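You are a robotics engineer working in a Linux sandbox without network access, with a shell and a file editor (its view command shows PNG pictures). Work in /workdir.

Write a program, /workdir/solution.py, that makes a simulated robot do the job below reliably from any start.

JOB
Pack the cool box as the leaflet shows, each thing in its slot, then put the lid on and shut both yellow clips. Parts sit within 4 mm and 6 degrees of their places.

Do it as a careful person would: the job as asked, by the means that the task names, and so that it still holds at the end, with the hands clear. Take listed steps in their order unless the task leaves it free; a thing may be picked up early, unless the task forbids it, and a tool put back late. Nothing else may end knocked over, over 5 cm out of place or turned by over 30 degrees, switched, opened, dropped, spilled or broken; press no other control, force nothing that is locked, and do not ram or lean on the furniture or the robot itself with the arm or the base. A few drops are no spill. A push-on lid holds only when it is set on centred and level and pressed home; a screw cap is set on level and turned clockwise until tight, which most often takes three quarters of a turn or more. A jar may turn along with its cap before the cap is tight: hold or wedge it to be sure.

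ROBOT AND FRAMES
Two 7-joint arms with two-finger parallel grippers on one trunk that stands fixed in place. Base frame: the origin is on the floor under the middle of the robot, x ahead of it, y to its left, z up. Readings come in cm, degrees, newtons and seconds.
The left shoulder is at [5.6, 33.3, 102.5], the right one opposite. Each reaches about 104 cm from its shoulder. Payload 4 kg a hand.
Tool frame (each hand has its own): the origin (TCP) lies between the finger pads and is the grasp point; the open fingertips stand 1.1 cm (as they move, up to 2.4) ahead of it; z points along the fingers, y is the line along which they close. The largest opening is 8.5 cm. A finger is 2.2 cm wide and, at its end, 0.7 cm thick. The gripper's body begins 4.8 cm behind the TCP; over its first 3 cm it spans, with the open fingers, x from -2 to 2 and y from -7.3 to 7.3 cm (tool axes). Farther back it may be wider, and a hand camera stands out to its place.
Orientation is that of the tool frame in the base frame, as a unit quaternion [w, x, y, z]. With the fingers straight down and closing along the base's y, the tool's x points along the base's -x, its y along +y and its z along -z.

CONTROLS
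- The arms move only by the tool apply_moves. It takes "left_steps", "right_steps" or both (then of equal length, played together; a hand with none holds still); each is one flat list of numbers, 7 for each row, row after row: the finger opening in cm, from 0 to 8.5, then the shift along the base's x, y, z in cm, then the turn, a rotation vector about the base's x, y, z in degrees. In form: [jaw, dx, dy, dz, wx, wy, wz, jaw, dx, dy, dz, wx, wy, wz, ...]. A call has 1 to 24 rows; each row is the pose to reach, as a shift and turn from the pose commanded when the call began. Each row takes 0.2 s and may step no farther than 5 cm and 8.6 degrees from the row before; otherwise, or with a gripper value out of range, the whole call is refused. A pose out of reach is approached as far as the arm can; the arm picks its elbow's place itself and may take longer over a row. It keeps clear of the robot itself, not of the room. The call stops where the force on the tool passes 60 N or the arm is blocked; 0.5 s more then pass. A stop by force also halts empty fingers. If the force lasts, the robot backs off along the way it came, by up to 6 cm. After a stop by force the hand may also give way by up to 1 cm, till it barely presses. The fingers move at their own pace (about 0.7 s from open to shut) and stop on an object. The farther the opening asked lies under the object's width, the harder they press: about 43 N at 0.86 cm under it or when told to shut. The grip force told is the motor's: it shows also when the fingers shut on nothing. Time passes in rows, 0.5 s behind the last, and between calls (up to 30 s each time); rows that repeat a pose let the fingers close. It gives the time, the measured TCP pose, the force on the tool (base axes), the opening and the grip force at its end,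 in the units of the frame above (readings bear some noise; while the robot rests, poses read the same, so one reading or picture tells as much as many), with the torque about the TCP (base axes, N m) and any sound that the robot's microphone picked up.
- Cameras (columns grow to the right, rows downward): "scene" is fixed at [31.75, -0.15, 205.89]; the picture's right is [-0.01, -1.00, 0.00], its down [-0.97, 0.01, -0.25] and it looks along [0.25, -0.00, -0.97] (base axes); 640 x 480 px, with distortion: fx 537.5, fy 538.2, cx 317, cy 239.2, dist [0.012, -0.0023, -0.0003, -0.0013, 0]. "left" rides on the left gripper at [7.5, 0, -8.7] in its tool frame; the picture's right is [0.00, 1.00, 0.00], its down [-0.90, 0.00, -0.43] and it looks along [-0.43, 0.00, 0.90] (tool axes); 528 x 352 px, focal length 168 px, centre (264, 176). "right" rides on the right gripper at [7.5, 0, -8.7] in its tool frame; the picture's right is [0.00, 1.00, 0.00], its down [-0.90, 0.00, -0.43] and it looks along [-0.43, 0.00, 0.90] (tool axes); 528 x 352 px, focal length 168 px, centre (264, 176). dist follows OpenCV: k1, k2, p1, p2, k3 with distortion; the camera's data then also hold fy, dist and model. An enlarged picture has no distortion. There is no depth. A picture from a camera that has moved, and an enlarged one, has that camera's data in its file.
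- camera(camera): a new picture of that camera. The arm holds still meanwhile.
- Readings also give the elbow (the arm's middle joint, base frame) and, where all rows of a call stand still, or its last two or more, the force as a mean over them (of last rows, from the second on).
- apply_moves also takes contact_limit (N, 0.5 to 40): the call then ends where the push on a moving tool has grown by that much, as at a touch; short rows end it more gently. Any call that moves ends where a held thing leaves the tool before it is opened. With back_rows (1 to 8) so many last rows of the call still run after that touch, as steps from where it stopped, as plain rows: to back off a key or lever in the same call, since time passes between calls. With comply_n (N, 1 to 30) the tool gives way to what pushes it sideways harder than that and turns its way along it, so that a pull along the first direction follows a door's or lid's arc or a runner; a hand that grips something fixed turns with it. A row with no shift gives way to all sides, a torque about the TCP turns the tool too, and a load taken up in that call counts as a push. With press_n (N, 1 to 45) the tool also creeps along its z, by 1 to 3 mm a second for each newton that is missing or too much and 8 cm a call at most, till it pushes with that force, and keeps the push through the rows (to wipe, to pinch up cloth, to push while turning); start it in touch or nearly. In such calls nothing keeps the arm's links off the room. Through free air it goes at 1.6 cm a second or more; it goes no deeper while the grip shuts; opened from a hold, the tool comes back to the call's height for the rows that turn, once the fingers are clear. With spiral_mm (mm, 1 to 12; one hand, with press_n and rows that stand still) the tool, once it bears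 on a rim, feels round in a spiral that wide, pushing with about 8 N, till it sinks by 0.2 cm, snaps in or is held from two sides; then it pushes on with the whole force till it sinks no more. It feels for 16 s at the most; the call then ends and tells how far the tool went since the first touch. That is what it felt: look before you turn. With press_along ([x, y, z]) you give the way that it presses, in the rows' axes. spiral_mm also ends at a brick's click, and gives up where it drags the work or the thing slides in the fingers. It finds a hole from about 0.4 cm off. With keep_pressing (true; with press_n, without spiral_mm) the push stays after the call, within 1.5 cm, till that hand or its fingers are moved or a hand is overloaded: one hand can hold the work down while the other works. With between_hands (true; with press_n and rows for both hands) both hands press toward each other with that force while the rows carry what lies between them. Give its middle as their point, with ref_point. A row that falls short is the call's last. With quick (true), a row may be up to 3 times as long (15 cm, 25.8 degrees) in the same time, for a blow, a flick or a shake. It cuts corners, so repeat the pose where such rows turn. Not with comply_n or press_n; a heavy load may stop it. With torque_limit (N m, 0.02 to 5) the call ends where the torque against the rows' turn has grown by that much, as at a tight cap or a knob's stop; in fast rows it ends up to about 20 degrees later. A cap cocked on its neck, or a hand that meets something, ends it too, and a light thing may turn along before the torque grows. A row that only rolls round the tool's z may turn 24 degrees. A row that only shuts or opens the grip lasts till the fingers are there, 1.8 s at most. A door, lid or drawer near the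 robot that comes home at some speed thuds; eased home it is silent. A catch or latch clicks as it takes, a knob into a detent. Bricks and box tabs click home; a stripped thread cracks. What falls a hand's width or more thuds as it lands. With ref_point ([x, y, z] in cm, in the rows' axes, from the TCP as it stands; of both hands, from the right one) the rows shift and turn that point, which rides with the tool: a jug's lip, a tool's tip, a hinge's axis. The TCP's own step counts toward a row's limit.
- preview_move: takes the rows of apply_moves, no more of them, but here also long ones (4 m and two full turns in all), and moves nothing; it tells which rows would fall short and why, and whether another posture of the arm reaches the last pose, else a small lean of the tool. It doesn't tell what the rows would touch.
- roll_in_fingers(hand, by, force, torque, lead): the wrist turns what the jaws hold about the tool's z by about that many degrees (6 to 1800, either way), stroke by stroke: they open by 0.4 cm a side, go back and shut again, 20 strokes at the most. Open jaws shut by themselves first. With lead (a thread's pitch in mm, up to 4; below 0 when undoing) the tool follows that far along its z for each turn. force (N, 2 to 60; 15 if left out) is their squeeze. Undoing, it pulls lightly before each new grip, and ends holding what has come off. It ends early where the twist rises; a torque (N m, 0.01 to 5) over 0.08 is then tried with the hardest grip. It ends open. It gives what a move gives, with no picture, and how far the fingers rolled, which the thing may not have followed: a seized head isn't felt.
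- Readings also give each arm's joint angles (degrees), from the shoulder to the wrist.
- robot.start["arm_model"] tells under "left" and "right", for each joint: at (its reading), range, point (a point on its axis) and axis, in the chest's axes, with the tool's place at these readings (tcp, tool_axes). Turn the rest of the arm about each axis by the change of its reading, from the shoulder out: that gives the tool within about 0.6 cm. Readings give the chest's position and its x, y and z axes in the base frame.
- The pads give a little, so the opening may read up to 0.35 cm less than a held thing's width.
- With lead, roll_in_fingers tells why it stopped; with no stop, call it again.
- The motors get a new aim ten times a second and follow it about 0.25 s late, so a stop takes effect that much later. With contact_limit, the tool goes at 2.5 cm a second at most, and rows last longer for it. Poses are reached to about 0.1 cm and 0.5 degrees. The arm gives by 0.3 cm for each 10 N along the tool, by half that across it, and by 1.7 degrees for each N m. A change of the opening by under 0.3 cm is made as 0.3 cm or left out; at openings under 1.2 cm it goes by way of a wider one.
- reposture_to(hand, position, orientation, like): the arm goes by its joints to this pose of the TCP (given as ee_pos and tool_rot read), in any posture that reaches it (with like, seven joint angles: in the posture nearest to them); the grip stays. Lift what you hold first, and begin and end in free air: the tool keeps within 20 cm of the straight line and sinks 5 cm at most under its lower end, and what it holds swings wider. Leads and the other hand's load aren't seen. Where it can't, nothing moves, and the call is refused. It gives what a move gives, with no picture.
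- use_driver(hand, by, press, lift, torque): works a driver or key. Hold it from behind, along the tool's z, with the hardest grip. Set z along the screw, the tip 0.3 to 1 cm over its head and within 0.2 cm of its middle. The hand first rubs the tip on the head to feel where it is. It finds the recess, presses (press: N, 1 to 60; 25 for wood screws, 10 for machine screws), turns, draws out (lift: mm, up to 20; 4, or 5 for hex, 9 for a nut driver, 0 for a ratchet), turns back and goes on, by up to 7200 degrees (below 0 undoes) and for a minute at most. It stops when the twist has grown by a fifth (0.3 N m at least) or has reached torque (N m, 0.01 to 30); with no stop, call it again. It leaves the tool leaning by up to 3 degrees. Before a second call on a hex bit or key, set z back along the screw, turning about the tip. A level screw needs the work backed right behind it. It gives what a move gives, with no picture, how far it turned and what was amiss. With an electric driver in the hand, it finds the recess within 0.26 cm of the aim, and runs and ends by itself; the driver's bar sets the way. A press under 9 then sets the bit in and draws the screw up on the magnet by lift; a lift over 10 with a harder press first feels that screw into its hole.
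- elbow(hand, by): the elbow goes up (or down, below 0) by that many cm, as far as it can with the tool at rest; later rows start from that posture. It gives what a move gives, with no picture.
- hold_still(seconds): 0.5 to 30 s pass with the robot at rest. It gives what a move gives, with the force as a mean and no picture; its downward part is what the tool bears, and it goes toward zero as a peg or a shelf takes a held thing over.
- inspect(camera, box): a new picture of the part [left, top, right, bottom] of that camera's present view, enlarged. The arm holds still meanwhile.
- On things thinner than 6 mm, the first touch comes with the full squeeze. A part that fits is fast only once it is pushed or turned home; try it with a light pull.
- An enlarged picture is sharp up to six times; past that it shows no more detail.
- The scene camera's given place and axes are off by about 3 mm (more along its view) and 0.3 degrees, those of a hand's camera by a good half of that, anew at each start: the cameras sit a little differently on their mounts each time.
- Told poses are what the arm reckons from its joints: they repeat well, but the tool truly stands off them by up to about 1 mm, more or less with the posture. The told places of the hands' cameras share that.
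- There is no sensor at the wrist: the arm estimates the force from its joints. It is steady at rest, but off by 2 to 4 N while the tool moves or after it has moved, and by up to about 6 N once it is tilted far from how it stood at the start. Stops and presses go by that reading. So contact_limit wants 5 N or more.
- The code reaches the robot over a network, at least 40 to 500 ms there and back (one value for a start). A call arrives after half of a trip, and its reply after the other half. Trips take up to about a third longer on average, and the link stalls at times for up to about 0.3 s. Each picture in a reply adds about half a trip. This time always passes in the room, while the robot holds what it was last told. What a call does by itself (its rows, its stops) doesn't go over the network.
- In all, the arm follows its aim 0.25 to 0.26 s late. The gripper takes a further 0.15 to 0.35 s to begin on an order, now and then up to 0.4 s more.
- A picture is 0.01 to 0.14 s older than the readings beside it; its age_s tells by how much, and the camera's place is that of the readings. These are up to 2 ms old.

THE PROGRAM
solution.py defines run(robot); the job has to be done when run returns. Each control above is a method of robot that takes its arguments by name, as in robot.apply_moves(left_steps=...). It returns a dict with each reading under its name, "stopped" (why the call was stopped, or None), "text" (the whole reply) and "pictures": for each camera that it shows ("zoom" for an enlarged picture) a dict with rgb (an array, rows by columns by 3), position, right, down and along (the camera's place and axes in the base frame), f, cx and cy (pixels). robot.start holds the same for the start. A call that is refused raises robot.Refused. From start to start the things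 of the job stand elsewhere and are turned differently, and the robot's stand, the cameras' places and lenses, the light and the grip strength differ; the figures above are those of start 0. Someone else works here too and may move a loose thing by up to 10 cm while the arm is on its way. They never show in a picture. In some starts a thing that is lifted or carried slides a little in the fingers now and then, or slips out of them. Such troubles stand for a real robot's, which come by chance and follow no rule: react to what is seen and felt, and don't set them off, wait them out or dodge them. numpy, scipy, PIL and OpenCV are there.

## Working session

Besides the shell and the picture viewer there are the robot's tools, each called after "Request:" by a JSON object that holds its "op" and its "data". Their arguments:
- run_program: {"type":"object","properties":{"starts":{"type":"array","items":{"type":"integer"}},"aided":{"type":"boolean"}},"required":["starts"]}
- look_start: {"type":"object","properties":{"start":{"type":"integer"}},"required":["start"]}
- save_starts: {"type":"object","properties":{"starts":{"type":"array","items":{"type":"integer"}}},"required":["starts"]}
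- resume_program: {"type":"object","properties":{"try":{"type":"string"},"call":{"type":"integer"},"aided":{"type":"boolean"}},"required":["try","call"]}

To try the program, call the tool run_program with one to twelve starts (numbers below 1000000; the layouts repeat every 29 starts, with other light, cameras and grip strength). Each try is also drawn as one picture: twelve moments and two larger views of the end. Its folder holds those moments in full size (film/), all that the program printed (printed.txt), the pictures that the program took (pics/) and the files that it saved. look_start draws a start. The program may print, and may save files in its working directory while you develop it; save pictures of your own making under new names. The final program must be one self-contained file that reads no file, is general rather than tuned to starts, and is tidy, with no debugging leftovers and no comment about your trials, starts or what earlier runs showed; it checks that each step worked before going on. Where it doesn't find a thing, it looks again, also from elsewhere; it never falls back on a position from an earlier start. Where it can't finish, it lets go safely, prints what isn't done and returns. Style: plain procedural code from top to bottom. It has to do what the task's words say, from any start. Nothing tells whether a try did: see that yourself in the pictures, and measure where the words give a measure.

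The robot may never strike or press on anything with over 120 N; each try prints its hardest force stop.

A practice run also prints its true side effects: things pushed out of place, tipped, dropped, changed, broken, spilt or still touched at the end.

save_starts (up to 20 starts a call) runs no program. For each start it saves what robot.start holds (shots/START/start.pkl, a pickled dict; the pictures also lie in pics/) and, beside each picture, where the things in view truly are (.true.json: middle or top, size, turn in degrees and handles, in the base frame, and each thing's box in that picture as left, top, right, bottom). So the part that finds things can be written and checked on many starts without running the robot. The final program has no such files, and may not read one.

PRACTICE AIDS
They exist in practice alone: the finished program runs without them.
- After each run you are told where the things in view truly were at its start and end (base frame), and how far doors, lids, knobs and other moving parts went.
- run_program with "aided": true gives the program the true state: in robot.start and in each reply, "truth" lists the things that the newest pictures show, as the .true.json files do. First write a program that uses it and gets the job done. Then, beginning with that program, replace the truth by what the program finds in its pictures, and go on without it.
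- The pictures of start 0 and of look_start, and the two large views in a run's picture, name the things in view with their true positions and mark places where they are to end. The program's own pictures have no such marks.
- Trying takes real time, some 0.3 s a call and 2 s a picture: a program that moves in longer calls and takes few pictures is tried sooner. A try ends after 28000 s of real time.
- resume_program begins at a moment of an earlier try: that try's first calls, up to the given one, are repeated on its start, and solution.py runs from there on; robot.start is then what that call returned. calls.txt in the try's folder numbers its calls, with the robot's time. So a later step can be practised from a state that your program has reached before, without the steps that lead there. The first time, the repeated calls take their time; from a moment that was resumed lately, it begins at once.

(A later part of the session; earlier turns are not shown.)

```bash
cd /workdir; cat dev/f2_see.py
```

```text
# ---------------------------------------------------------------- pictures

# name: the hues, the saturations and the least brightness that count as this colour
COLOURS = {
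    "cyan": ((175, 203), (0.22, 1.1), 0.14),
    "blue": ((207, 240), (0.35, 1.1), 0.12),
    "green": ((58, 125), (0.12, 1.1), 0.14),
    "red": ((-20, 11), (0.22, 1.1), 0.18),
    "orange": ((11, 21.5), (0.55, 1.1), 0.25),
    "brown": ((14, 24.5), (0.45, 0.8), 0.18),
    "yellow": ((38, 56), (0.45, 1.1), 0.22),
    "white": ((-60, 360), (-0.1, 0.2), 0.42),
}


def ramp(values, low, high):
    return np.clip((values - low) / (high - low), 0, 1)


def look(hand, part=None, tag="look"):
    """A picture of a hand's camera, or of a part of its view, with the camera's true place."""
    if part is None:
        reply = now["robot"].camera(camera=hand)
    else:
        reply = now["robot"].inspect(camera=hand, box=list(part))
    shot = reply["pictures"][hand if part is None else "zoom"]
    keep(tag, dict(shot, hand=hand), reply)  # DEV
    return develop(shot, hand)


def develop(shot, hand):
    eye = np.eye(4)
    eye[:3] = np.transpose([shot["right"], shot["down"], shot["along"], shot["position"]])
    rgb = shot["rgb"].astype(np.float32) / 255
    if hand not in now["balance"]:
        top = rgb.max(2)
        pale = (rgb.min(2) > 0.7 * top) & (top < 0.98)
        white = np.median(rgb[pale & (top >= np.percentile(top[pale], 80))], axis=0)
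        now["balance"][hand] = white.mean() / white
    rgb *= now["balance"][hand]
    hsv = cv2.cvtColor(cv2.GaussianBlur(rgb, (0, 0), 0.7), cv2.COLOR_RGB2HSV)
    hsv[..., 0] = (hsv[..., 0] + 40) % 360 - 40
    picture = {"rgb": rgb, "hsv": hsv, "eye": eye @ now["mount"][hand], "f": shot["f"],
               "centre": np.array([shot["cx"], shot["cy"]]) - 0.5, "open": np.ones(rgb.shape[:2], np.uint8)}
    for corners in hand_parts(reading(hand, "gripper_width") + 0.5)[:11]:
        picture = hidden_by(picture, carry(tool_pose(hand), corners))
    picture["open"][[0, 1, 2, -3, -2, -1]] = picture["open"][:, [0, 1, 2, -3, -2, -1]] = 0
    return picture


def hidden_by(picture, corners):
    """The picture without what lies behind the convex body with these corners."""
    hull = cv2.convexHull(project(picture, corners).round().astype(np.int32))
    return dict(picture, open=cv2.fillConvexPoly(picture["open"].copy(), hull, 0))


def likeness(picture, colour):
    """From 0 to 1 for each pixel: how well it fits the colour."""
    if colour not in picture:
        hue, saturation, value = picture["hsv"].transpose(2, 0, 1)
        (hue_low, hue_high), (pale, deep), dark = COLOURS[colour]
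        picture[colour] = (ramp(hue, hue_low - 3, hue_low) * ramp(hue, hue_high + 3, hue_high)
                           * ramp(saturation, pale - 0.07, pale) * ramp(saturation, deep + 0.07, deep)
                           * ramp(value, 0.7 * dark, dark))
    return picture[colour]


def project(picture, points, eye=None):
    """The pixels at which these points show; far outside for points behind the camera."""
    seen = carry(inverse(picture["eye"] if eye is None else eye), points)
    return picture["centre"] + picture["f"] * seen[..., :2] / np.maximum(seen[..., 2:], 1e-3)


def in_view(picture, pixels):
    """Which pixels lie in the picture and clear of the hand."""
    return sample(picture["open"], pixels) > 0


def sample(image, pixels):
    if image.ndim == 3:
        return np.stack([sample(image[..., channel], pixels) for channel in range(3)], -1)
    return map_coordinates(image, [pixels[..., 1], pixels[..., 0]], order=1, mode="nearest")


# ---------------------------------------------------------------- fitting outlines

def slab(length, width, corner, low, high, edge):
    """Points on a block with rounded upright corners and rounded upper and lower edges."""
    angles = np.radians(np.concatenate([np.linspace(a, a + 90, 13) for a in (0, 90, 180, 270)]))
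    outward = np.column_stack([np.cos(angles), np.sin(angles)])
    middles = np.repeat([(1, 1), (-1, 1), (-1, -1), (1, -1)], 13, 0) * (length / 2 - corner, width / 2 - corner)
    return np.vstack([np.column_stack([middles + outward * (corner - edge + edge * np.cos(a)), np.full(52, z)])
                      for a in np.radians([0, 20, 40, 60, 90])
                      for z in (high - edge + edge * np.sin(a), low + edge - edge * np.sin(a))])


# kind: the part whose outline is fitted, and that part's colour
SHAPES = {
    "ice": (slab(16, 2.2, 0.45, -5.5, 5.5, 0.45), "cyan"),
    "pasta": (slab(15.8, 5.3, 0, 5.5, 5.5, 0), "brown"),
    "basil": (slab(4.9, 4.9, 2.45, 2.9, 4, 0.1), "green"),
    "tomato": (slab(4.9, 4.9, 2.45, 2.9, 4, 0.1), "red"),
    "logger": (slab(4, 1.6, 0.45, -4.4, 4.4, 0.45), "orange"),
    "flat logger": (slab(8.8, 4, 0.45, -0.8, 0.8, 0.45), "orange"),
    "edgewise logger": (slab(8.8, 1.6, 0.45, -2, 2, 0.45), "orange"),
    "lid": (slab(30.2, 26.4, 1.5, -2.4, -0.52, 0.2), "white"),
    "box": (slab(25.2, 29, 1.2, RIM - 0.85, RIM - 0.15, 0.35), "white"),
}


def outline(kind, pose, picture, count=120):
    """Points of a thing, in its own frame, that lie along its outline, in order."""
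    cloud = SHAPES[kind][0]
    rays = carry(pose, cloud) - picture["eye"][:3, 3]
    flat = rays[:, :2] / np.maximum(-rays[:, 2:], 0.5)
    ring = cv2.convexHull(flat.astype(np.float32), returnPoints=False)[:, 0]
    ring = cloud[np.r_[ring, ring[0]]]
    way = np.r_[0, np.cumsum(np.linalg.norm(np.diff(ring, axis=0), axis=1))]
    stops = (np.arange(count) + 0.5) * way[-1] / count
    along = [np.column_stack([np.interp(stops + lead, way, ring[:, i]) for i in range(3)]) for lead in (0, 0.01)]
    return along


def find_edges(kind, pose, picture, reach):
    """Outline points in view, the outward direction at each, the edge found and whether there is one."""
    points, ahead = outline(kind, pose, picture)
    pixels = project(picture, carry(pose, points))
    along = unit(project(picture, carry(pose, ahead)) - pixels)
    shown = in_view(picture, pixels)
    points, pixels, along = points[shown], pixels[shown], along[shown]
    outward = along[:, ::-1] * (-1, 1)
    scale = picture["f"] / carry(inverse(picture["eye"]) @ pose, points)[:, 2]
    span = np.maximum(reach * scale, 2.0)[:, None]
    steps = np.arange(-np.ceil(span.max(initial=2)) - 3, np.ceil(span.max(initial=2)) + 3.1, 0.5)
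    grid = (pixels[:, None, None] + outward[:, None, None] * steps[:, None, None]
            + along[:, None, None] * np.array([-1.5, 0, 1.5])[:, None])
    rgb = sample(picture["rgb"], grid).mean(2)
    own = sample(likeness(picture, SHAPES[kind][1]), grid).mean(2)
    change = np.linalg.norm(rgb[:, 4:] - rgb[:, :-4], axis=2)
    before, strength, after = change[:, 2:-4], change[:, 3:-3], change[:, 4:-2]
    within, beyond, steps = own[:, :-10], own[:, 10:], steps[5:-5]
    if kind == "box":
        beyond = 1 - ramp(rgb[:, 9:-1, 2] / (rgb[:, 9:-1, 0] + 0.02), 1.15, 1.4)
    worth = (ramp(strength, 0.015, 0.08) * within * (1 - 0.85 * beyond) * (1 + strength)
             * (strength >= before) * (strength > after) * (np.abs(steps) <= span) / (1 + (steps / span) ** 2)
             * in_view(picture, grid[:, 5:-5, 1]))
    best = np.arange(len(points)), worth.argmax(1)
    bend = np.minimum(before[best] - 2 * strength[best] + after[best], -1e-6)
    offset = steps[best[1]] + np.clip(0.25 * (before[best] - after[best]) / bend, -0.25, 0.25)
    return points, outward, pixels + outward * offset[:, None], worth[best] > 0.2


def fit(kind, guess, pictures, slack, reach=1.0, mount_slack=(0,) * 6):
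    """Fit a thing's outline to the pictures, from a guess that is good to about reach.

    slack tells how far each shift and turn may stray from the guess (0: not at all), and
    mount_slack the same for the camera on its mount. Gives the pose, the share of the outline in
    view that lies on an edge, and the camera's correction.
    """
    slack = np.r_[slack[:5], 0 if kind in JARS else slack[5], mount_slack].astype(float)
    free, values = slack > 0, np.zeros(np.count_nonzero(slack))

    def unpack(values):
        change = np.zeros(12)
        change[free] = values * slack[free]
        return guess @ frame(change[:3], change[3:6]), frame(change[6:9], change[9:])

    def misses(values):
        pose, mount = unpack(values)
        return np.concatenate([
            ((project(picture, carry(pose, points), picture["eye"] @ mount) - edges) * outward).sum(1)[found]
            for picture, (points, outward, edges, found) in zip(pictures, evidence)])

    for reach in reach * np.array([1, 0.7, 0.4, 0.2, 0]):
        pose, mount = unpack(values)
        evidence = [find_edges(kind, pose, dict(picture, eye=picture["eye"] @ mount), reach) for picture in pictures]
        tolerance = 0.5 + 4 * reach
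        values = least_squares(
            lambda v: np.r_[tolerance * np.arctan(misses(v) / tolerance), v], values, max_nfev=8).x
    pose, mount = unpack(values)
    return pose, np.sum(np.abs(misses(values)) < 1) / max(sum(len(e[0]) for e in evidence), 30), mount


# ---------------------------------------------------------------- finding things

CELL = 0.25
MAP_X, MAP_Y = np.arange(40, 104, CELL), np.arange(-64, 68, CELL)

# kind: the height of its top, that of its origin, the turn after which it looks the same, and
# the patches of its top: colour, weight, place along the thing, length, width, and a hole in the patch
TOPS = {
    "ice": (84.9, 79.5, 180, [("cyan", 1, 0, 15.5, 1.8, 0), ("cyan", -0.6, 0, 18, 4.6, 1)]),
    "pasta": (85, 79.5, 360, [("brown", 0.5, 2.8, 10, 5, 0), ("white", 0.7, -4.8, 4, 2.8, 0),
                              ("white", -0.8, -4.8, 6.2, 5.2, 0.7)]),
    "basil": (82, 78, 0, [("green", 1, 0, 4.6, 4.6, 0), ("green", -0.6, 0, 8, 8, 1)]),
    "tomato": (82, 78, 0, [("red", 1, 0, 4.6, 4.6, 0), ("red", -0.6, 0, 8, 8, 1)]),
    "logger": (82.8, 78.4, 180, [("orange", 1, 0, 3.6, 1.3, 0), ("orange", -1, 0, 6.6, 4.2, 1)]),
    "flat logger": (75.4, 74.8, 180, [("orange", 1, 0, 8.4, 3.6, 0), ("orange", -1, 0, 11.4, 6.6, 1)]),
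    "edgewise logger": (77.6, 76, 180, [("orange", 1, 0, 8.4, 1.3, 0), ("orange", -1, 0, 11.4, 4.6, 1)]),
    "lid": (80.3, 77.2, 180, [("blue", 0.5, 0, 10, 1.3, 0), ("white", 0.5, 0, 17, 9, 2)]),
    "box": (RIM, 0, 180, [("blue", 1, 0, 26.6, 30.4, 0.7), ("white", 0.3, 0, 25, 28.8, 1),
                          ("blue", -1, 0, 24, 28, 2)]),
}


def plan_view(pictures, colour, height):
    """A map of the places at this height that have the colour in the pictures which show them."""
    points = np.stack(np.meshgrid(MAP_X, MAP_Y, height, indexing="ij"), -1)[:, :, 0]
    total, count = np.zeros((2, len(MAP_X), len(MAP_Y)), np.float32)
    for picture in pictures:
        pixels = project(picture, points)
        shown = in_view(picture, pixels)
        total += shown * np.sqrt(sample(likeness(picture, colour), pixels))
        count += shown
    return (total / np.maximum(count, 1)) ** 2


def stencil(heading, along, length, width, band, round_):
    """A patch's cells on the map, with weights that add up to one."""
    half = int((abs(along) + np.hypot(length, width) / 2) / CELL) + 1
    x, y = np.mgrid[-half:half + 1, -half:half + 1] * CELL
    cos, sin = np.cos(np.radians(heading)), np.sin(np.radians(heading))
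    depth = np.minimum(length / 2 - np.abs(x * cos + y * sin - along), width / 2 - np.abs(y * cos - x * sin))
    if round_:
        depth = length / 2 - np.hypot(x, y)
    cells = (depth > 0) & ((depth < band) | (band == 0))
    return (cells / cells.sum()).astype(np.float32)


def search(kind, pictures, count=1, lift=0):
    """The likeliest places of things of this kind, as (score, pose): on the table, or by lift above it."""
    top, middle, period, patches = TOPS[kind]
    maps = {colour: plan_view(pictures, colour, top + lift) for colour in {patch[0] for patch in patches}}
    best, headings = np.full((2, len(MAP_X), len(MAP_Y)), -1.0)
    for heading in np.arange(-90, max(period, 1) - 90, 4):
        score = sum(weight * cv2.filter2D(maps[colour], -1, stencil(heading, *patch, period == 0))
                    for colour, weight, *patch in patches)
        headings[score > best] = heading
        best = np.maximum(best, score)
    cells = np.stack(np.meshgrid(MAP_X, MAP_Y, 0, indexing="ij"), -1)[:, :, 0]
    if kind != "box" and not lift:
        best[np.all(np.abs(carry(inverse(now["box"]), cells)) < (14, 16, 1), axis=2)] = -1
    found = []
    for _ in range(count):
        i, j = np.unravel_index(best.argmax(), best.shape)
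        pose = upright(MAP_X[i], MAP_Y[j], middle + lift, headings[i, j])
        found.append((best[i, j], pose))
        best[np.all(np.abs(carry(inverse(pose), cells)) < (patches[0][3] + 1, 4, 100), axis=2)] = -1
    return found
```

```bash
cd /workdir; sed -n 1,420p dev/f3_task.py
```

```text
# ---------------------------------------------------------------- looking round

WIDE, NEAR = (66, 0, 462, 264), (132, 70, 396, 246)     # parts of a hand camera's view
ELSEWHERE = [(0, 0, 0), (-6, 7, 4), (5, -7, 2)]         # shifts of the places to look from
LEAST_SCORE = {"ice": 0.5, "pasta": 0.75, "basil": 0.5, "tomato": 0.5, "logger": 0.3, "lid": 0.8}
LYING = ("flat logger", "edgewise logger")              # a fallen logger; its own x points to its foot


def camera_at(place, heading, pitch):
    return tool(place, heading, pitch) @ frame((-7.5, 0, 8.7))


def view(hand, pose, part=None, tag="view"):
    """A picture from this pose of the tool, or from as near to it as the arm reaches."""
    park(OTHER[hand])
    poses = [drawn_back(hand, pose, way) for way in range(20)]
    travel(hand, next((nearer for nearer in poses if in_reach(hand, nearer)), pose))
    if hand not in now["held"] and now["opening"][hand] < 8.5:
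        set_opening(hand, 8.5)
    return look(hand, part, tag)


def find_box(hand):
    for shift in ELSEWHERE:
        picture = view(hand, camera_at(np.add((65, -2, 121), shift), -10 * SIDE[hand], 20), WIDE, "boxview")
        pose, support, _ = fit("box", search("box", [picture])[0][1], [picture], (2, 2, 0.5, 0, 0, 5), 1.5)
        note("find", "box", pose, support)  # DEV
        if support > 0.65:
            now["box"] = at_height(pose, 0)
            return picture
    raise Trouble("the cool box is not to be seen")


def calibrate(hand):
    """Measure the height and the lean of the hand's camera on its mount, by the box's rim."""
    find_box(hand)
    picture = view(hand, now["box"] @ camera_at((-2, 0, 108), 0, 32), None, "cal")
    pose, support, mount = fit("box", now["box"], [picture], (2, 2, 0, 0, 0, 5), 0.8, (0, 0, 0.15, 0.12, 0.12, 0))
    note("cal", "box", pose, support, mount[:3, 3] * 10, turn_of(mount))  # DEV
    need(support > 0.8, "the rim of the cool box is not seen well")
    now["box"], now["mount"][hand] = pose, now["mount"][hand] @ mount


def follow_box(picture):
    """Measure the box's place anew. False if it is no longer about where it was."""
    pose, support, _ = fit("box", now["box"], [picture], (1, 1, 0, 0, 0, 3), 0.8)
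    note("follow", "box", pose, support)  # DEV
    if support > 0.65:
        now["box"] = pose
    return support > 0.65


def recognise(kind, pictures, count):
    """Up to count things of this kind on the table, as (kind, pose). The logger may have fallen over."""
    finds = []
    for posture in (kind, *LYING) if kind == "logger" else (kind,):
        for score, pose in search(posture, pictures, count):
            pose, support, _ = fit(posture, pose, pictures, (1, 1, 0, 0, 0, 5))
            note("survey", posture, pose, support, score)  # DEV
            if score > LEAST_SCORE[kind]:
                finds.append((score + support, posture, pose))
    finds = [find[1:] for find in sorted(finds, key=lambda find: -find[0])[:count]]
    if kind == "logger" and finds:
        posture, pose = finds[0]
        if posture == kind:
            now["logger stood"] = pose
        elif (inverse(pose) @ now.get("logger stood", pose))[0, 3] < 0:
            return [(posture, pose @ frame(turn=(0, 0, 180)))]
    return finds


def survey(hand, kinds, places):
    """The things of the first of these kinds, of which there has to be one, and those of the others."""
    for shift in ELSEWHERE:
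        pictures = [view(hand, camera_at(np.add(place, shift), 0, 22), WIDE, "survey") for place in places]
        wanted, *others = [recognise(kind, pictures, kinds.count(kind)) for kind in dict.fromkeys(kinds)]
        if wanted:
            return wanted, sum(others, [])
    raise Trouble(f"no {NAMES[kinds[0]]} is seen on the table")


def look_closely(hand, kind, pose, reach, tag):
    slack = (reach, reach, 0, 0, 0, 5 * reach)
    pose, support, _ = fit(kind, pose, [look(hand, WIDE if kind != "lid" else None, tag)], slack, reach)
    note(tag, kind, pose, support)  # DEV
    need(support > 0.4, f"the {NAMES[kind]} is not where it was seen")
    return pose


# ---------------------------------------------------------------- gripping and carrying

NAMES = {"basil": "basil pesto jar", "tomato": "tomato pesto jar", "logger": "temperature logger",
         "ice": "ice pack", "pasta": "tortelloni pack", "lid": "lid",
         "flat logger": "fallen logger", "edgewise logger": "fallen logger"}
JARS = ("basil", "tomato")
# kind: length, width where it is gripped, height
SIZES = {"basil": (5.2, 5.2, 8), "tomato": (5.2, 5.2, 8), "logger": (4, 1.6, 8.8),
         "ice": (16, 2.2, 11), "pasta": (16, 5.5, 11), "lid": (30.2, 1.8, 6.4),
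         "flat logger": (8.8, 4, 1.6), "edgewise logger": (8.8, 1.6, 4)}
# kind: the fingertips' place ahead of its middle and under its top, and the opening that holds it
GRIPS = {"basil": (0.35, 1.7, 4.0), "tomato": (0.35, 1.7, 4.0), "logger": (0.35, 1.3, 0.4),
         "ice": (0.7, 1.7, 1.0), "pasta": (0.8, 2.2, 4.85), "lid": (0.65, 1.8, 0.6),
         "flat logger": (-1.8, 0.6, 2.8), "edgewise logger": (-1.8, 2.2, 0.4)}
CARRY = RIM + 2.8       # the height of a carried thing's bottom


def grip_on(kind, pitch):
    """The tool's pose in the frame of the thing that it grips."""
    (_, width, height), (ahead, depth, _) = SIZES[kind], GRIPS[kind]
    return tool((ahead, 0, height / 2 - depth), 0, pitch) @ frame((0, 0, -tip(width)))


def blocks_of(things):
    """The things, the box and its open clips as upright blocks: pose, length, width, height of the top."""
    return ([(pose, *SIZES[kind][:2], TABLE + SIZES[kind][2]) for kind, pose in things]
            + [(now["box"], *block) for block in [(26.4, 30.2, RIM), (7, 35, 86.2), (6, 41.4, 84.9)]])


def clearance(points, blocks):
    return min(np.column_stack([np.abs(carry(inverse(pose), points)[:, :2]) - (length / 2, width / 2),
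                                points[:, 2] - top]).max(1).min() for pose, length, width, top in blocks)


def room(kind, goal, others):
    """How far the left hand, opened for this kind of thing, stays from the others at goal."""
    if not in_reach("left", goal):
        return -9
    corners = np.array(hand_parts(SIZES[kind][1] + 1.3))
    points = np.linspace(corners[:, None], corners[:, :, None], 7)[:4].reshape(-1, 3)
    return clearance(carry(goal, points), blocks_of(others))


def reachable(pose):
    return all(posture_for("left", at_height(pose, z)) is not None for z in (pose[2, 3], HIGH))


def choose_grip(wanted, others, slot):
    """The wanted thing that the left hand gets at best: kind, pose, the grip's cost, the grip and the other things."""
    options = []
    for index, (kind, pose) in enumerate(wanted):
        rest, grips = wanted[:index] + wanted[index + 1:] + others, grips_for(kind, slot)
        turns = [0] if kind in LYING else [0, 180]
        for heading in range(-85, 66, 15) if kind in JARS else heading_of(pose) + turns:
            thing = upright(*pose[:3, 3], heading)
            for cost, grip in grips:
                gap = room(kind, thing @ grip, rest)
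                if gap > -0.4:
                    cost_here = cost + 0.002 * abs(heading_of(thing) + 25) - min(4 * gap, gap, 1)
                    options.append((cost_here, kind, thing, cost, grip, rest))
    for _, kind, thing, cost, grip, rest in sorted(options, key=lambda option: option[0]):
        if reachable(thing @ grip):
            log("grip", kind, round(_, 2), round(cost, 2), thing[:3, 3].round(1), round(heading_of(thing)), round(180 - tilt_of(grip)), grip[:2, 3].round(1))  # DEV
            return kind, thing, cost, grip, rest
    return None


def body_of(kind, pose):
    """Points all through a thing."""
    return carry(pose, np.mgrid[-0.5:0.5:13j, -0.5:0.5:5j, -0.5:0.5:3j].reshape(3, -1).T * SIZES[kind])


def free_place(kind, origin, grips, others, shunned):
    """A place near origin and far from the shunned things, with room for the thing and these grips on it.

    A fallen logger is stood on its foot there if the first grip comes from its other end.
    """
    on_foot = kind in LYING and grips[0][0, 2] > 0
    resting = frame((0, 0, TABLE + SIZES[kind][0 if on_foot else 2] / 2), (0, 90 * on_foot, 0))
    options = []
    for place in [upright(x, y, 0, heading) @ resting
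                  for x in range(53, 92, 2) for y in range(16, 52, 2) for heading in (0, -90, 90, 180)]:
        body = body_of(kind, place)
        if body[:, 0].min() > 51.5 and body[:, 1].max() < 52 and clearance(body, blocks_of(others)) > 2:
            gaps = [room(kind, place @ grip, others) for grip in grips]
            distance = min([12] + [np.linalg.norm(body - pose[:3, 3], axis=1).min() for _, pose in shunned])
            if gaps[0] > 0:
                options.append((0.01 * apart(place, origin) - min(1, *gaps) - 0.2 * distance, place))
    places = (place for _, place in sorted(options, key=lambda option: option[0]) if reachable(place @ grips[0]))
    return next(places, None)


def holding(hand):
    return hand in now["held"] and reading(hand, "gripper_width") > now["opening"][hand] + 0.12


def held_pose(hand):
    return tool_pose(hand) @ now["held"][hand]["pose"]


def fit_held(hand, picture, guess, slack):
    """Where the held thing shows in the tool frame. A soft pack is as wide as the fingers leave it."""
    kind = now["held"][hand]["kind"]
    squeeze = np.diag([1, now["held"][hand]["width"] / 5.4 if kind == "pasta" else 1, 1, 1])
    pose, support, _ = fit(kind, tool_pose(hand) @ guess @ squeeze, [picture], slack, 0.8)
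    return inverse(tool_pose(hand)) @ pose @ inverse(squeeze), support


def pick(hand, kind, pose, grip, home):
    """Grip the thing seen at pose. home is where to set it down if need be."""
    _, width, height = SIZES[kind]
    over = pose[2, 3] - height / 2 + 15
    travel(hand, at_height(pose @ grip, over + 3))
    set_opening(hand, width + 1.3)
    pose = look_closely(hand, kind, pose, 1.2, "hover")
    need(move_exactly(hand, at_height(pose @ grip, over)) and move_exactly(hand, pose @ grip, 0.5, contact_limit=7),
         f"the fingers were stopped on their way to the {NAMES[kind]}")
    pose = look_closely(hand, kind, pose, 0.4, "around")
    shift = grip @ inverse(tool_pose(hand)) @ pose
    need(np.linalg.norm(shift[:2, 3]) < 0.6, f"the {NAMES[kind]} is not between the fingers")
    set_opening(hand, GRIPS[kind][2])
    gripped = reading(hand, "gripper_width")
    need(GRIPS[kind][2] + 0.12 < gripped < width + 0.2, f"the fingers did not shut on the {NAMES[kind]}")
    centred = frame((shift[0, 3], grip[1, 3], shift[2, 3]), turn_of(shift) * (0, 1, 0))
    held = now["held"][hand] = {"kind": kind, "home": home, "width": gripped, "pose": inverse(grip) @ centred}
    slack = (0.4, 0.1, 0.5, 0, 2.5 if SIZES[kind][0] > 10 else 1, 0.7)
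    held["first seen"], support = fit_held(hand, look(hand, None, "grip"), held["pose"], slack)
    held["pose"] = held["first pose"] = held["pose"] @ frame((0, (inverse(held["pose"]) @ held["first seen"])[1, 3], 0))
    note("grip", kind, held_pose(hand), support, gripped, reading(hand, "grip_force"), v6(inverse(held["pose"]) @ held["first seen"]), v6(grip @ held["pose"]))  # DEV


def follow_held(hand, picture):
    """Allow for the held thing's sliding down between the fingers."""
    held = now["held"][hand]
    need(holding(hand), f"the {NAMES[held['kind']]} slipped out of the fingers")
    fits = [fit_held(hand, picture, held["first seen"] @ frame((0, 0, -way)), (0.05, 0.1, 1, 0.3, 0.7, 0.7))
            for way in (0, 1, 2)]
    seen, support = max(fits, key=lambda result: result[1])
    slide = (inverse(held["first seen"]) @ seen)[2, 3]
    if support > 0.35:
        held["pose"] = held["first pose"] @ frame((0, 0, slide if slide < -0.3 else 0))
    note("held", held["kind"], held_pose(hand), support, v6(inverse(held["first seen"]) @ seen), reading(hand, "gripper_width"))  # DEV


def bring(hand, pose, step=2.5, **limits):
    """Move the held thing to pose. False if it was stopped on the way."""
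    arrived = move_exactly(hand, pose @ inverse(now["held"][hand]["pose"]), step, **limits)
    need(holding(hand), f"the {NAMES[now['held'][hand]['kind']]} slipped out of the fingers")
    return arrived


def carry_over(hand, pose):
    """Lift the held thing to the height of pose and take it across."""
    lifted = bring(hand, at_height(held_pose(hand), pose[2, 3]), 2.0)
    need(lifted, "the held thing could not be lifted")
    if tilt_of(inverse(held_pose(hand)) @ pose) > 45 or not bring(hand, pose):
        rise(hand, HIGH + 6)
        swing(hand, at_height(pose @ inverse(now["held"][hand]["pose"]), HIGH + 6))
        need(bring(hand, pose), "the held thing could not be carried across")


def release(hand):
    width = SIZES[now["held"].pop(hand)["kind"]][1]
    set_opening(hand, width + 0.4)
    rise(hand)


def let_go(hand):
    """Set down what the hand still holds, and go up."""
    if holding(hand):
        held = now["held"][hand]
        try:
            carry_over(hand, at_height(held["home"], CARRY + 2 + SIZES[held["kind"]][2] / 2))
            bring(hand, frame((0, 0, 1.5)) @ held["home"], contact_limit=8)
            bring(hand, frame((0, 0, -0.7)) @ held["home"], 0.3, contact_limit=6)
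        except Trouble as trouble:
            print("While setting down:", trouble)
            if holding(hand):
                bring(hand, at_height(held_pose(hand), held["home"][2, 3] - 0.7), 0.5, contact_limit=6)
    if hand in now["held"]:
        release(hand)
    elif reading(hand, "gripper_width") > now["opening"][hand] + 0.12:
        set_opening(hand, reading(hand, "gripper_width") + 0.8)
    rise(hand)


# ---------------------------------------------------------------- packing

# In the leaflet's order: kind, place in the box, the hand's heading there, the pitches at which
# the hand clears the walls, and the height over the floor at which the walls make it let go.
SLOTS = [("basil", 8.64, -9.2, -30, (50, 55, 45), 0),
         ("tomato", 8.64, -2.2, -15, (45, 50, 40), 0),
         ("basil", 8.64, 4.8, -15, (45, 40, 50), 0),
         ("logger", 8.68, 10.5, 0, (30, 25, 35), 1.8),
         ("ice", -3.58, -10.9, 0, (40, 35, 45), 0.9),
         ("ice", -3.58, 0, 0, (35, 40, 30, 45, 25), 0),
         ("ice", -3.58, 10.9, 0, (35, 30, 40, 25), 0.7),
         ("pasta", -3.68, -5.45, 0, (35, 40, 30), 0),
         ("pasta", -3.68, 5.45, 0, (35, 30, 40, 25), 0)]
# Where a thing stops on its slot's edge, these shifts are tried in turn. The near wall guides
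# the packs, so they only go toward it.
AROUND = [(0, 0)] + [(-size * np.cos(angle), size * np.sin(angle))
                     for size, angles in [(0.15, (0, 70, 290, 180, 125, 235)), (0.3, range(0, 360, 30))]
                     for angle in np.radians(angles)]
ALONG_WALL = [(0, 0), (-0.2, 0), (-0.15, 0.16), (-0.15, -0.16), (-0.4, 0), (-0.25, 0.3), (-0.25, -0.3)]


def in_slot(slot, bottom, shift=(0, 0)):
    kind, x, y, heading = slot[:4]
    return now["box"] @ upright(x + shift[0], y + shift[1], bottom + SIZES[kind][2] / 2, heading)


def grips_for(kind, slot):
    """Grips on a thing, as (cost, grip). From a cost of 1 on, a grip does not serve to put it in the slot."""
    if kind in LYING:
        return [(cost + 0.01 * (45 - pitch), frame(turn=(0, 0, end)) @ grip_on(kind, pitch) @ frame(turn=(0, 0, roll)))
                for cost, end in ((1.2, 0), (3, 180)) for pitch, roll in ((45, 0), (35, 0), (25, 0), (20, 180))]
    pitches, grips = slot[4], []
    for pitch in {*pitches, 10, 25, 45, 60}:
        for ahead in (0, 1.5, 3, -2) if SIZES[kind][0] > 10 else (0,):
            for aside in (0,) if kind in JARS else (0, 0.45, -0.45):
                grip = frame((ahead, aside, 0)) @ grip_on(kind, pitch)
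                fits = (kind == slot[0] and pitch in pitches and 0 <= ahead < 2
                        and in_reach("left", in_slot(slot, FLOOR) @ grip))
                cost = 0.01 * abs(pitch - pitches[0]) + 0.25 * abs(ahead) + 1.1 * abs(aside)
                grips.append((min(cost, 0.99) if fits else cost + 1.2, grip))
    return sorted(grips, key=lambda entry: entry[0])


def aim_at(slot):
    """Hold the thing where the camera sees both it and the box's rim, and measure both."""
    kind, x, y = slot[:3]
    for _ in range(3):
        carry_over("left", in_slot(slot, CARRY, (-4 - x, -y / 2)))
        picture = look("left", None, "entry")
        follow_held("left", picture)
        if follow_box(hidden_by(picture, carry(held_pose("left"), slab(*SIZES[kind][:2], 0, -6, 6, 0)))):
            return
        find_box("left")
    raise Trouble("the cool box is not where it was seen")


def lower_into(slot):
    kind, x, _, _, _, drop = slot
    ready, off_wall = 81.2, (-0.6 * np.sign(x), 0)
    for nudges in (AROUND[:7], AROUND) if x > 0 else (ALONG_WALL[:4], ALONG_WALL):
        aim_at(slot)
        need(bring("left", in_slot(slot, CARRY, off_wall))
             and bring("left", in_slot(slot, ready, off_wall), 0.5, contact_limit=8),
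             f"the {NAMES[kind]} was stopped on its way into the box")
        follow_held("left", look("left", None, "low"))
        for nudge in nudges:
            bring("left", in_slot(slot, ready, nudge))
            bring("left", in_slot(slot, FLOOR + drop - 0.2, nudge), 0.5, contact_limit=8)
            log("down", np.round(nudge, 2), (inverse(in_slot(slot, FLOOR)) @ held_pose("left"))[:3, 3].round(2), reading("left", "wrist_force"), reading("left", "wrist_torque"))  # DEV
            if nudge != (0, 0): look("left", None, "jam"); note("jam", kind, held_pose("left"), 0)  # DEV
            if held_pose("left")[2, 3] < in_slot(slot, FLOOR + max(1.4, drop + 0.3))[2, 3]:
                if nudge != (0, 0): print("nudges", kind, len(nudges), nudges.index(nudge))  # DEV
                return
            bring("left", at_height(held_pose("left"), in_slot(slot, ready)[2, 3]))
        bring("left", in_slot(slot, ready, off_wall))
    raise Trouble(f"the {NAMES[kind]} does not go into its slot")


def seated(slot):
    """Whether a picture from above shows the thing down in its slot."""
    kind, x, y = slot[:3]
    for shift in ELSEWHERE[:2]:
        picture = view("left", now["box"] @ camera_at(np.add((x - 5, 0.7 * y, 112), shift), -10, 36), None, "seated")
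        if not follow_box(picture):
            picture = find_box("left")
        goal = in_slot(slot, FLOOR)
        pose, support, _ = fit(kind, goal, [picture], (0.4, 0.4, 0.5, 0, 0, 0), 0.6)
        note("seated", kind, pose, support, v6(inverse(goal) @ pose)[:3])  # DEV
        if support > 0.47 and apart(pose, goal) < 1.4:
            return True
    return False


def move_aside(choice, slot, shunned=()):
    """Put the chosen thing down at a freer place. False if there is none."""
    kind, pose, _, grip, rest = choice
    place = free_place(kind, pose, (grip, grips_for(kind, slot)[0][1]), rest, shunned)
    if place is None or shunned and apart(place, pose) < 2:
        return False
    pick("left", kind, pose, grip, place)
    let_go("left")
    return True


def make_room(wanted, others, slot):
    """Move a neighbour away from the wanted thing: the nearest of those that alone keep the hand off."""
    options = []
    for index, other in enumerate(others):
        rest = others[:index] + others[index + 1:]
        distance = np.linalg.norm(body_of(*other) - wanted[0][1][:3, 3], axis=1).min()
        options.append((distance + 100 * (choose_grip(wanted, rest, slot) is None), other, rest))
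    for _, other, rest in sorted(options, key=lambda option: option[0]):
        choice = choose_grip([other], wanted + rest, slot)
        if choice and move_aside(choice, slot, wanted[:1]):
            return True
    return False


def take_for(index):
    """Grip a thing for this slot. Where need be, first stand it up, or move it or a neighbour aside."""
    slot, kinds = SLOTS[index], [later[0] for later in SLOTS[index:]]
    for _ in range(7):
        wanted, others = survey("left", kinds, [(66, 16, 122), (68, 46, 122), (66, 31, 122)])
        choice = choose_grip(wanted, others, slot)
        if choice and choice[2] < 1:
            kind, pose, _, grip, _ = choice
            return pick("left", kind, pose, grip, pose)
        if not (choice and move_aside(choice, slot) or make_room(wanted, others, slot)):
            break
    raise Trouble(f"the hand cannot get at the {NAMES[slot[0]]}")


def pack(index):
    slot = SLOTS[index]
    if now["again"] and seated(slot):
        return
    take_for(index)
    lower_into(slot)
    release("left")
    need(seated(slot), f"the {NAMES[slot[0]]} is not seen in its slot")


# ---------------------------------------------------------------- the lid and the clips

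LID_HEIGHT = 90.4       # of the middle of the seated lid
```

```bash
cd /workdir; sed -n 421,900p dev/f3_task.py; cat dev/log.py
```

```text
def on_box(hand, height=LID_HEIGHT):
    """The lid's pose over the box, turned so that this hand grips it from its own side."""
    return now["box"] @ upright(0, 0, height, -90 * SIDE[hand])


def lid_on_box(hand):
    """The lid's pose, or None if it is not seen lying on the box, and the picture."""
    for shift in ELSEWHERE:
        picture = view(hand, now["box"] @ camera_at(np.add((-4, 0, 117), shift), -20 * SIDE[hand], 32), None, "lidon")
        pose = search("lid", [picture], lift=RIM - 0.8 - TABLE)[0][1]
        pose = upright(*pose[:3, 3], heading_of(pose) % 180 - 180 * (hand == "left"))
        pose, support, _ = fit("lid", pose, [picture], (1, 1, 0.5, 2, 2, 4), 1.2)
        note("lidon", "lid", pose, support, v6(inverse(on_box(hand)) @ pose))  # DEV
        if support > 0.6 and abs(pose[2, 3] - LID_HEIGHT) < 1.5:
            return pose, picture
    return None, picture


def is_home(lid):
    return lid is not None and tilt_of(lid) < 0.8 and lid[2, 3] < LID_HEIGHT + 0.3


def check_lid(hand):
    """See that the lid is level and down, and take the box's place from it. Gives the picture."""
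    lid, picture = lid_on_box(hand)
    need(is_home(lid), "the lid is not seen seated")
    now["box"] = upright(*lid[:2, 3], 0, heading_of(lid) + 90 * SIDE[hand])
    return picture


def fetch_lid():
    """Take the lid from the table with the right hand and lift it clear of the box's side."""
    find_box("right")
    pose = survey("right", ["lid"], [(66, -38, 122)])[0][0][1]
    pose = upright(*pose[:3, 3], (heading_of(pose) + 90) % 180 - 90)
    need(follow_box(view("right", now["box"] @ camera_at((0, -4, 110), 90, 40), None, "boxview")),
         "the cool box is not where it was seen")
    away = frame(now["box"][:3, :3] @ (0, -3, 0))
    pick("right", "lid", pose, grip_on("lid", 40), away @ pose)
    need(bring("right", frame((0, 0, 2)) @ held_pose("right"), 1.0) and bring("right", away @ held_pose("right"), 1.0),
         "the lid could not be lifted")


def regrip_lid(hand):
    """Grip the lid where it rests on the rim. The opening lies toward its low side."""
    lid, _ = lid_on_box(hand)
    need(lid is not None, "the lid is not seen on the cool box")
    if tilt_of(lid) > 0.8 and apart(lid, on_box(hand)) < 1:
        now["box"] = upright(*(lid[:2, 3] + 0.45 * unit(lid[:2, 2])), 0, heading_of(now["box"]))
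    pick(hand, "lid", lid, grip_on("lid", 40), lid)


def stretch(hand):
    """How far the arm has to reach to hold the lid over the box."""
    return np.linalg.norm(from_shoulder(hand, on_box(hand, LID_HEIGHT + 4) @ grip_on("lid", 40)))


def lower_lid(hand):
    """Set the held lid on the box, as near to its middle as the arm reaches, and press it down."""
    goal = drawn_back(hand, on_box(hand) @ grip_on("lid", 40), max(0, stretch(hand) - 72.6)) @ inverse(grip_on("lid", 40))
    carry_over(hand, at_height(goal, LID_HEIGHT + 4))
    follow_held(hand, look(hand, None, "lidover"))
    bring(hand, at_height(goal, LID_HEIGHT + 2), 1.0, contact_limit=8)
    bring(hand, at_height(goal, LID_HEIGHT - 1), 0.3, contact_limit=8)
    log("lid down", held_pose(hand)[2, 3], reading(hand, "wrist_force"), reading(hand, "wrist_torque"), stretch(hand))  # DEV
    need(held_pose(hand)[2, 3] < LID_HEIGHT + 1.6, "the lid was stopped above the box")
    bring(hand, frame((0, 0, -1.5)) @ held_pose(hand), 0.3, contact_limit=20)
    bring(hand, frame((0, 0, 0.3)) @ held_pose(hand))
    release(hand)


def put_lid_on():
    hand = "right"
    lid = lid_on_box(hand)[0] if now["again"] else None
    if lid is None:
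        fetch_lid()
    elif not is_home(lid):
        hand = min(SIDE, key=stretch)
        regrip_lid(hand)
    if not is_home(lid):
        lower_lid(hand)
    check_lid(hand)


def shut_clip(hand):
    """Swing the clip up with the shut fingers' upper corner and push it over the lid's edge."""
    check_lid(hand)
    side = SIDE[hand]
    heading = -side * np.clip(74 + side * heading_of(now["box"]), 50, 70)

    def corner_at(out, height):
        return now["box"] @ tool((0, side * out, height), heading, 60) @ frame((-1.1, 0, -tip(0)))

    travel(hand, corner_at(24, 103))
    set_opening(hand, 0)
    need(move(hand, corner_at(24, 90)) and move(hand, corner_at(24, 80.5), 0.5, contact_limit=8)
         and move_exactly(hand, corner_at(18.6, 80.5), 0.5, contact_limit=8), "the fingers did not get under the clip")
    now["clicked"] = False
    angles = np.radians(np.linspace(130, 12, 16))
    arc = [corner_at(15.6 + 4.1 * np.sin(a) + 0.3 * np.cos(a), 85.6 + 4.1 * np.cos(a) - 0.3 * np.sin(a)) for a in angles]
    if play(hand, [np.r_[pose[:3, 3] - tool_pose(hand)[:3, 3], 0, 0, 0] for pose in arc], contact_limit=12):
        move(hand, corner_at(15.6, 89.7), 0.15, contact_limit=6)
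    log("clip", hand, now["clicked"], (inverse(now["box"]) @ tool_pose(hand) @ frame((1.1, 0, tip(0))))[:3, 3], reading(hand, "wrist_force"))  # DEV
    move(hand, frame(now["box"][:3, :3] @ (0, 5 * side, 0)) @ tool_pose(hand), 1.5)
    need(now["clicked"] or now["again"], f"the {hand} clip did not click")
    picture = check_lid(hand)
    hook = project(picture, carry(now["box"], [(x, side * 14.55, 90.2) for x in (-1.5, 0, 1.5)]))
    log("hook", sample(likeness(picture, "yellow"), hook))  # DEV
    need(sample(likeness(picture, "yellow"), hook).mean() > 0.5, f"the {hand} clip is not seen over the lid's edge")


# ---------------------------------------------------------------- the job

def attempt(step, *arguments, tries=5):
    """Do a step; after a trouble let go and begin it again."""
    for count in range(tries):
        now["again"] = count > 0
        try:
            step(*arguments)
            return True
        except Trouble as trouble:
            print("Trouble:", trouble)
            log("TROUBLE", trouble); snap_scene()  # DEV
            for hand in SIDE:
                let_go(hand)
    return False


def run(robot):
    now.update(robot=robot, readings=robot.start, opening={"left": 8.5, "right": 8.5}, held={}, balance={},
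               mount={"left": np.eye(4), "right": np.eye(4)})
    steps = [("measure the cool box with the left camera", calibrate, "left")]
    steps += [(f"pack slot {index + 1} ({NAMES[slot[0]]})", pack, index) for index, slot in enumerate(SLOTS)]
    steps += [("measure the cool box with the right camera", calibrate, "right"), ("put the lid on", put_lid_on),
              ("shut the right clip", shut_clip, "right"), ("shut the left clip", shut_clip, "left")]
    while steps and attempt(*steps[0][1:]):
        log("DONE", steps[0][0])  # DEV
        steps.pop(0)
    for hand in SIDE:
        attempt(park, hand, tries=2)
    print("Not done: " + ", ".join(step[0] for step in steps) if steps else "The cool box is packed and shut.")


# ---- development logging
import pickle, sys, os, time, traceback
np.set_printoptions(precision=2,suppress=True,linewidth=200)
_N=[0]; _T=[None]
_KIND={'ice pack':'ice','tortelloni pack':'pasta','basil pesto jar':'basil','tomato pesto jar':'tomato','temperature logger':'logger','cool box':'box','cool box lid':'lid'}
def v6(d): return np.r_[d[:3,3]*10,turn_of(d)].round(1)
def log(*a):
    with open('log.txt','a') as f: print(f"[{now['readings']['clock']:.0f}/{_N[0]}]",*a,file=f)
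def trace(hand,rows,limits):
    r=now['readings']; t=[l for l in r['text'].split('\n') if 'reach' in l or 'heard' in l]
    if r['stopped'] or t: log('   move',hand,np.round(rows[-1],1),limits,(r['stopped'] or '')[:70],t,r[hand+'_ee_pos'],r[hand+'_joint angles'])
def keep(tag,pic,reply=None):
    _N[0]+=1; d={k:v for k,v in pic.items() if k in('position','right','down','along','f','cx','cy','rgb','hand','dist','fy')}
    d['tools']={h:tool_pose(h) for h in('left','right')}; d['jaws']={h:reading(h,'gripper_width') for h in('left','right')}
    d['now']={k:now.get(k) for k in('mount','balance','box','held','opening')}
    if reply is not None and 'truth' in reply:
        d['truth']=reply['truth'] if isinstance(reply['truth'],list) else reply['truth']['things']
        _T[0]=d['truth']+[t for t in (_T[0] or []) if tag=='survey' and not any(t['name']==u['name'] and t['centre']==u['centre'] for u in d['truth'])]
    pickle.dump(d,open(f'{_N[0]:03d}_{tag}.pkl','wb'))
def snap_scene():
    r=now['robot'].camera(camera='scene'); keep('scene',r['pictures']['scene'],r)
def note(tag,kind,pose,support,*more):
    c=[t for t in (_T[0] or []) if _KIND.get(t['name'])==kind.split()[-1]]; s=''
    if c:
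        t=min(c,key=lambda t:np.linalg.norm(t['centre'][:2]-pose[:2,3])); p=np.array(t['centre'],float)
        if kind=='box': p[2]-=81
        e=upright(0,0,0,-heading_of(pose))[:3,:3]@(pose[:3,3]-p)*10
        s=f"err {e.round(1)} yaw {(heading_of(pose)-t['yaw']+45)%90-45:.1f} tilt {tilt_of(pose):.1f}/{t['tilt']}"
    log(' ',tag,kind,f'{support:.2f}',s or pose[:3,3].round(2),*[np.round(m,2) for m in more])
```

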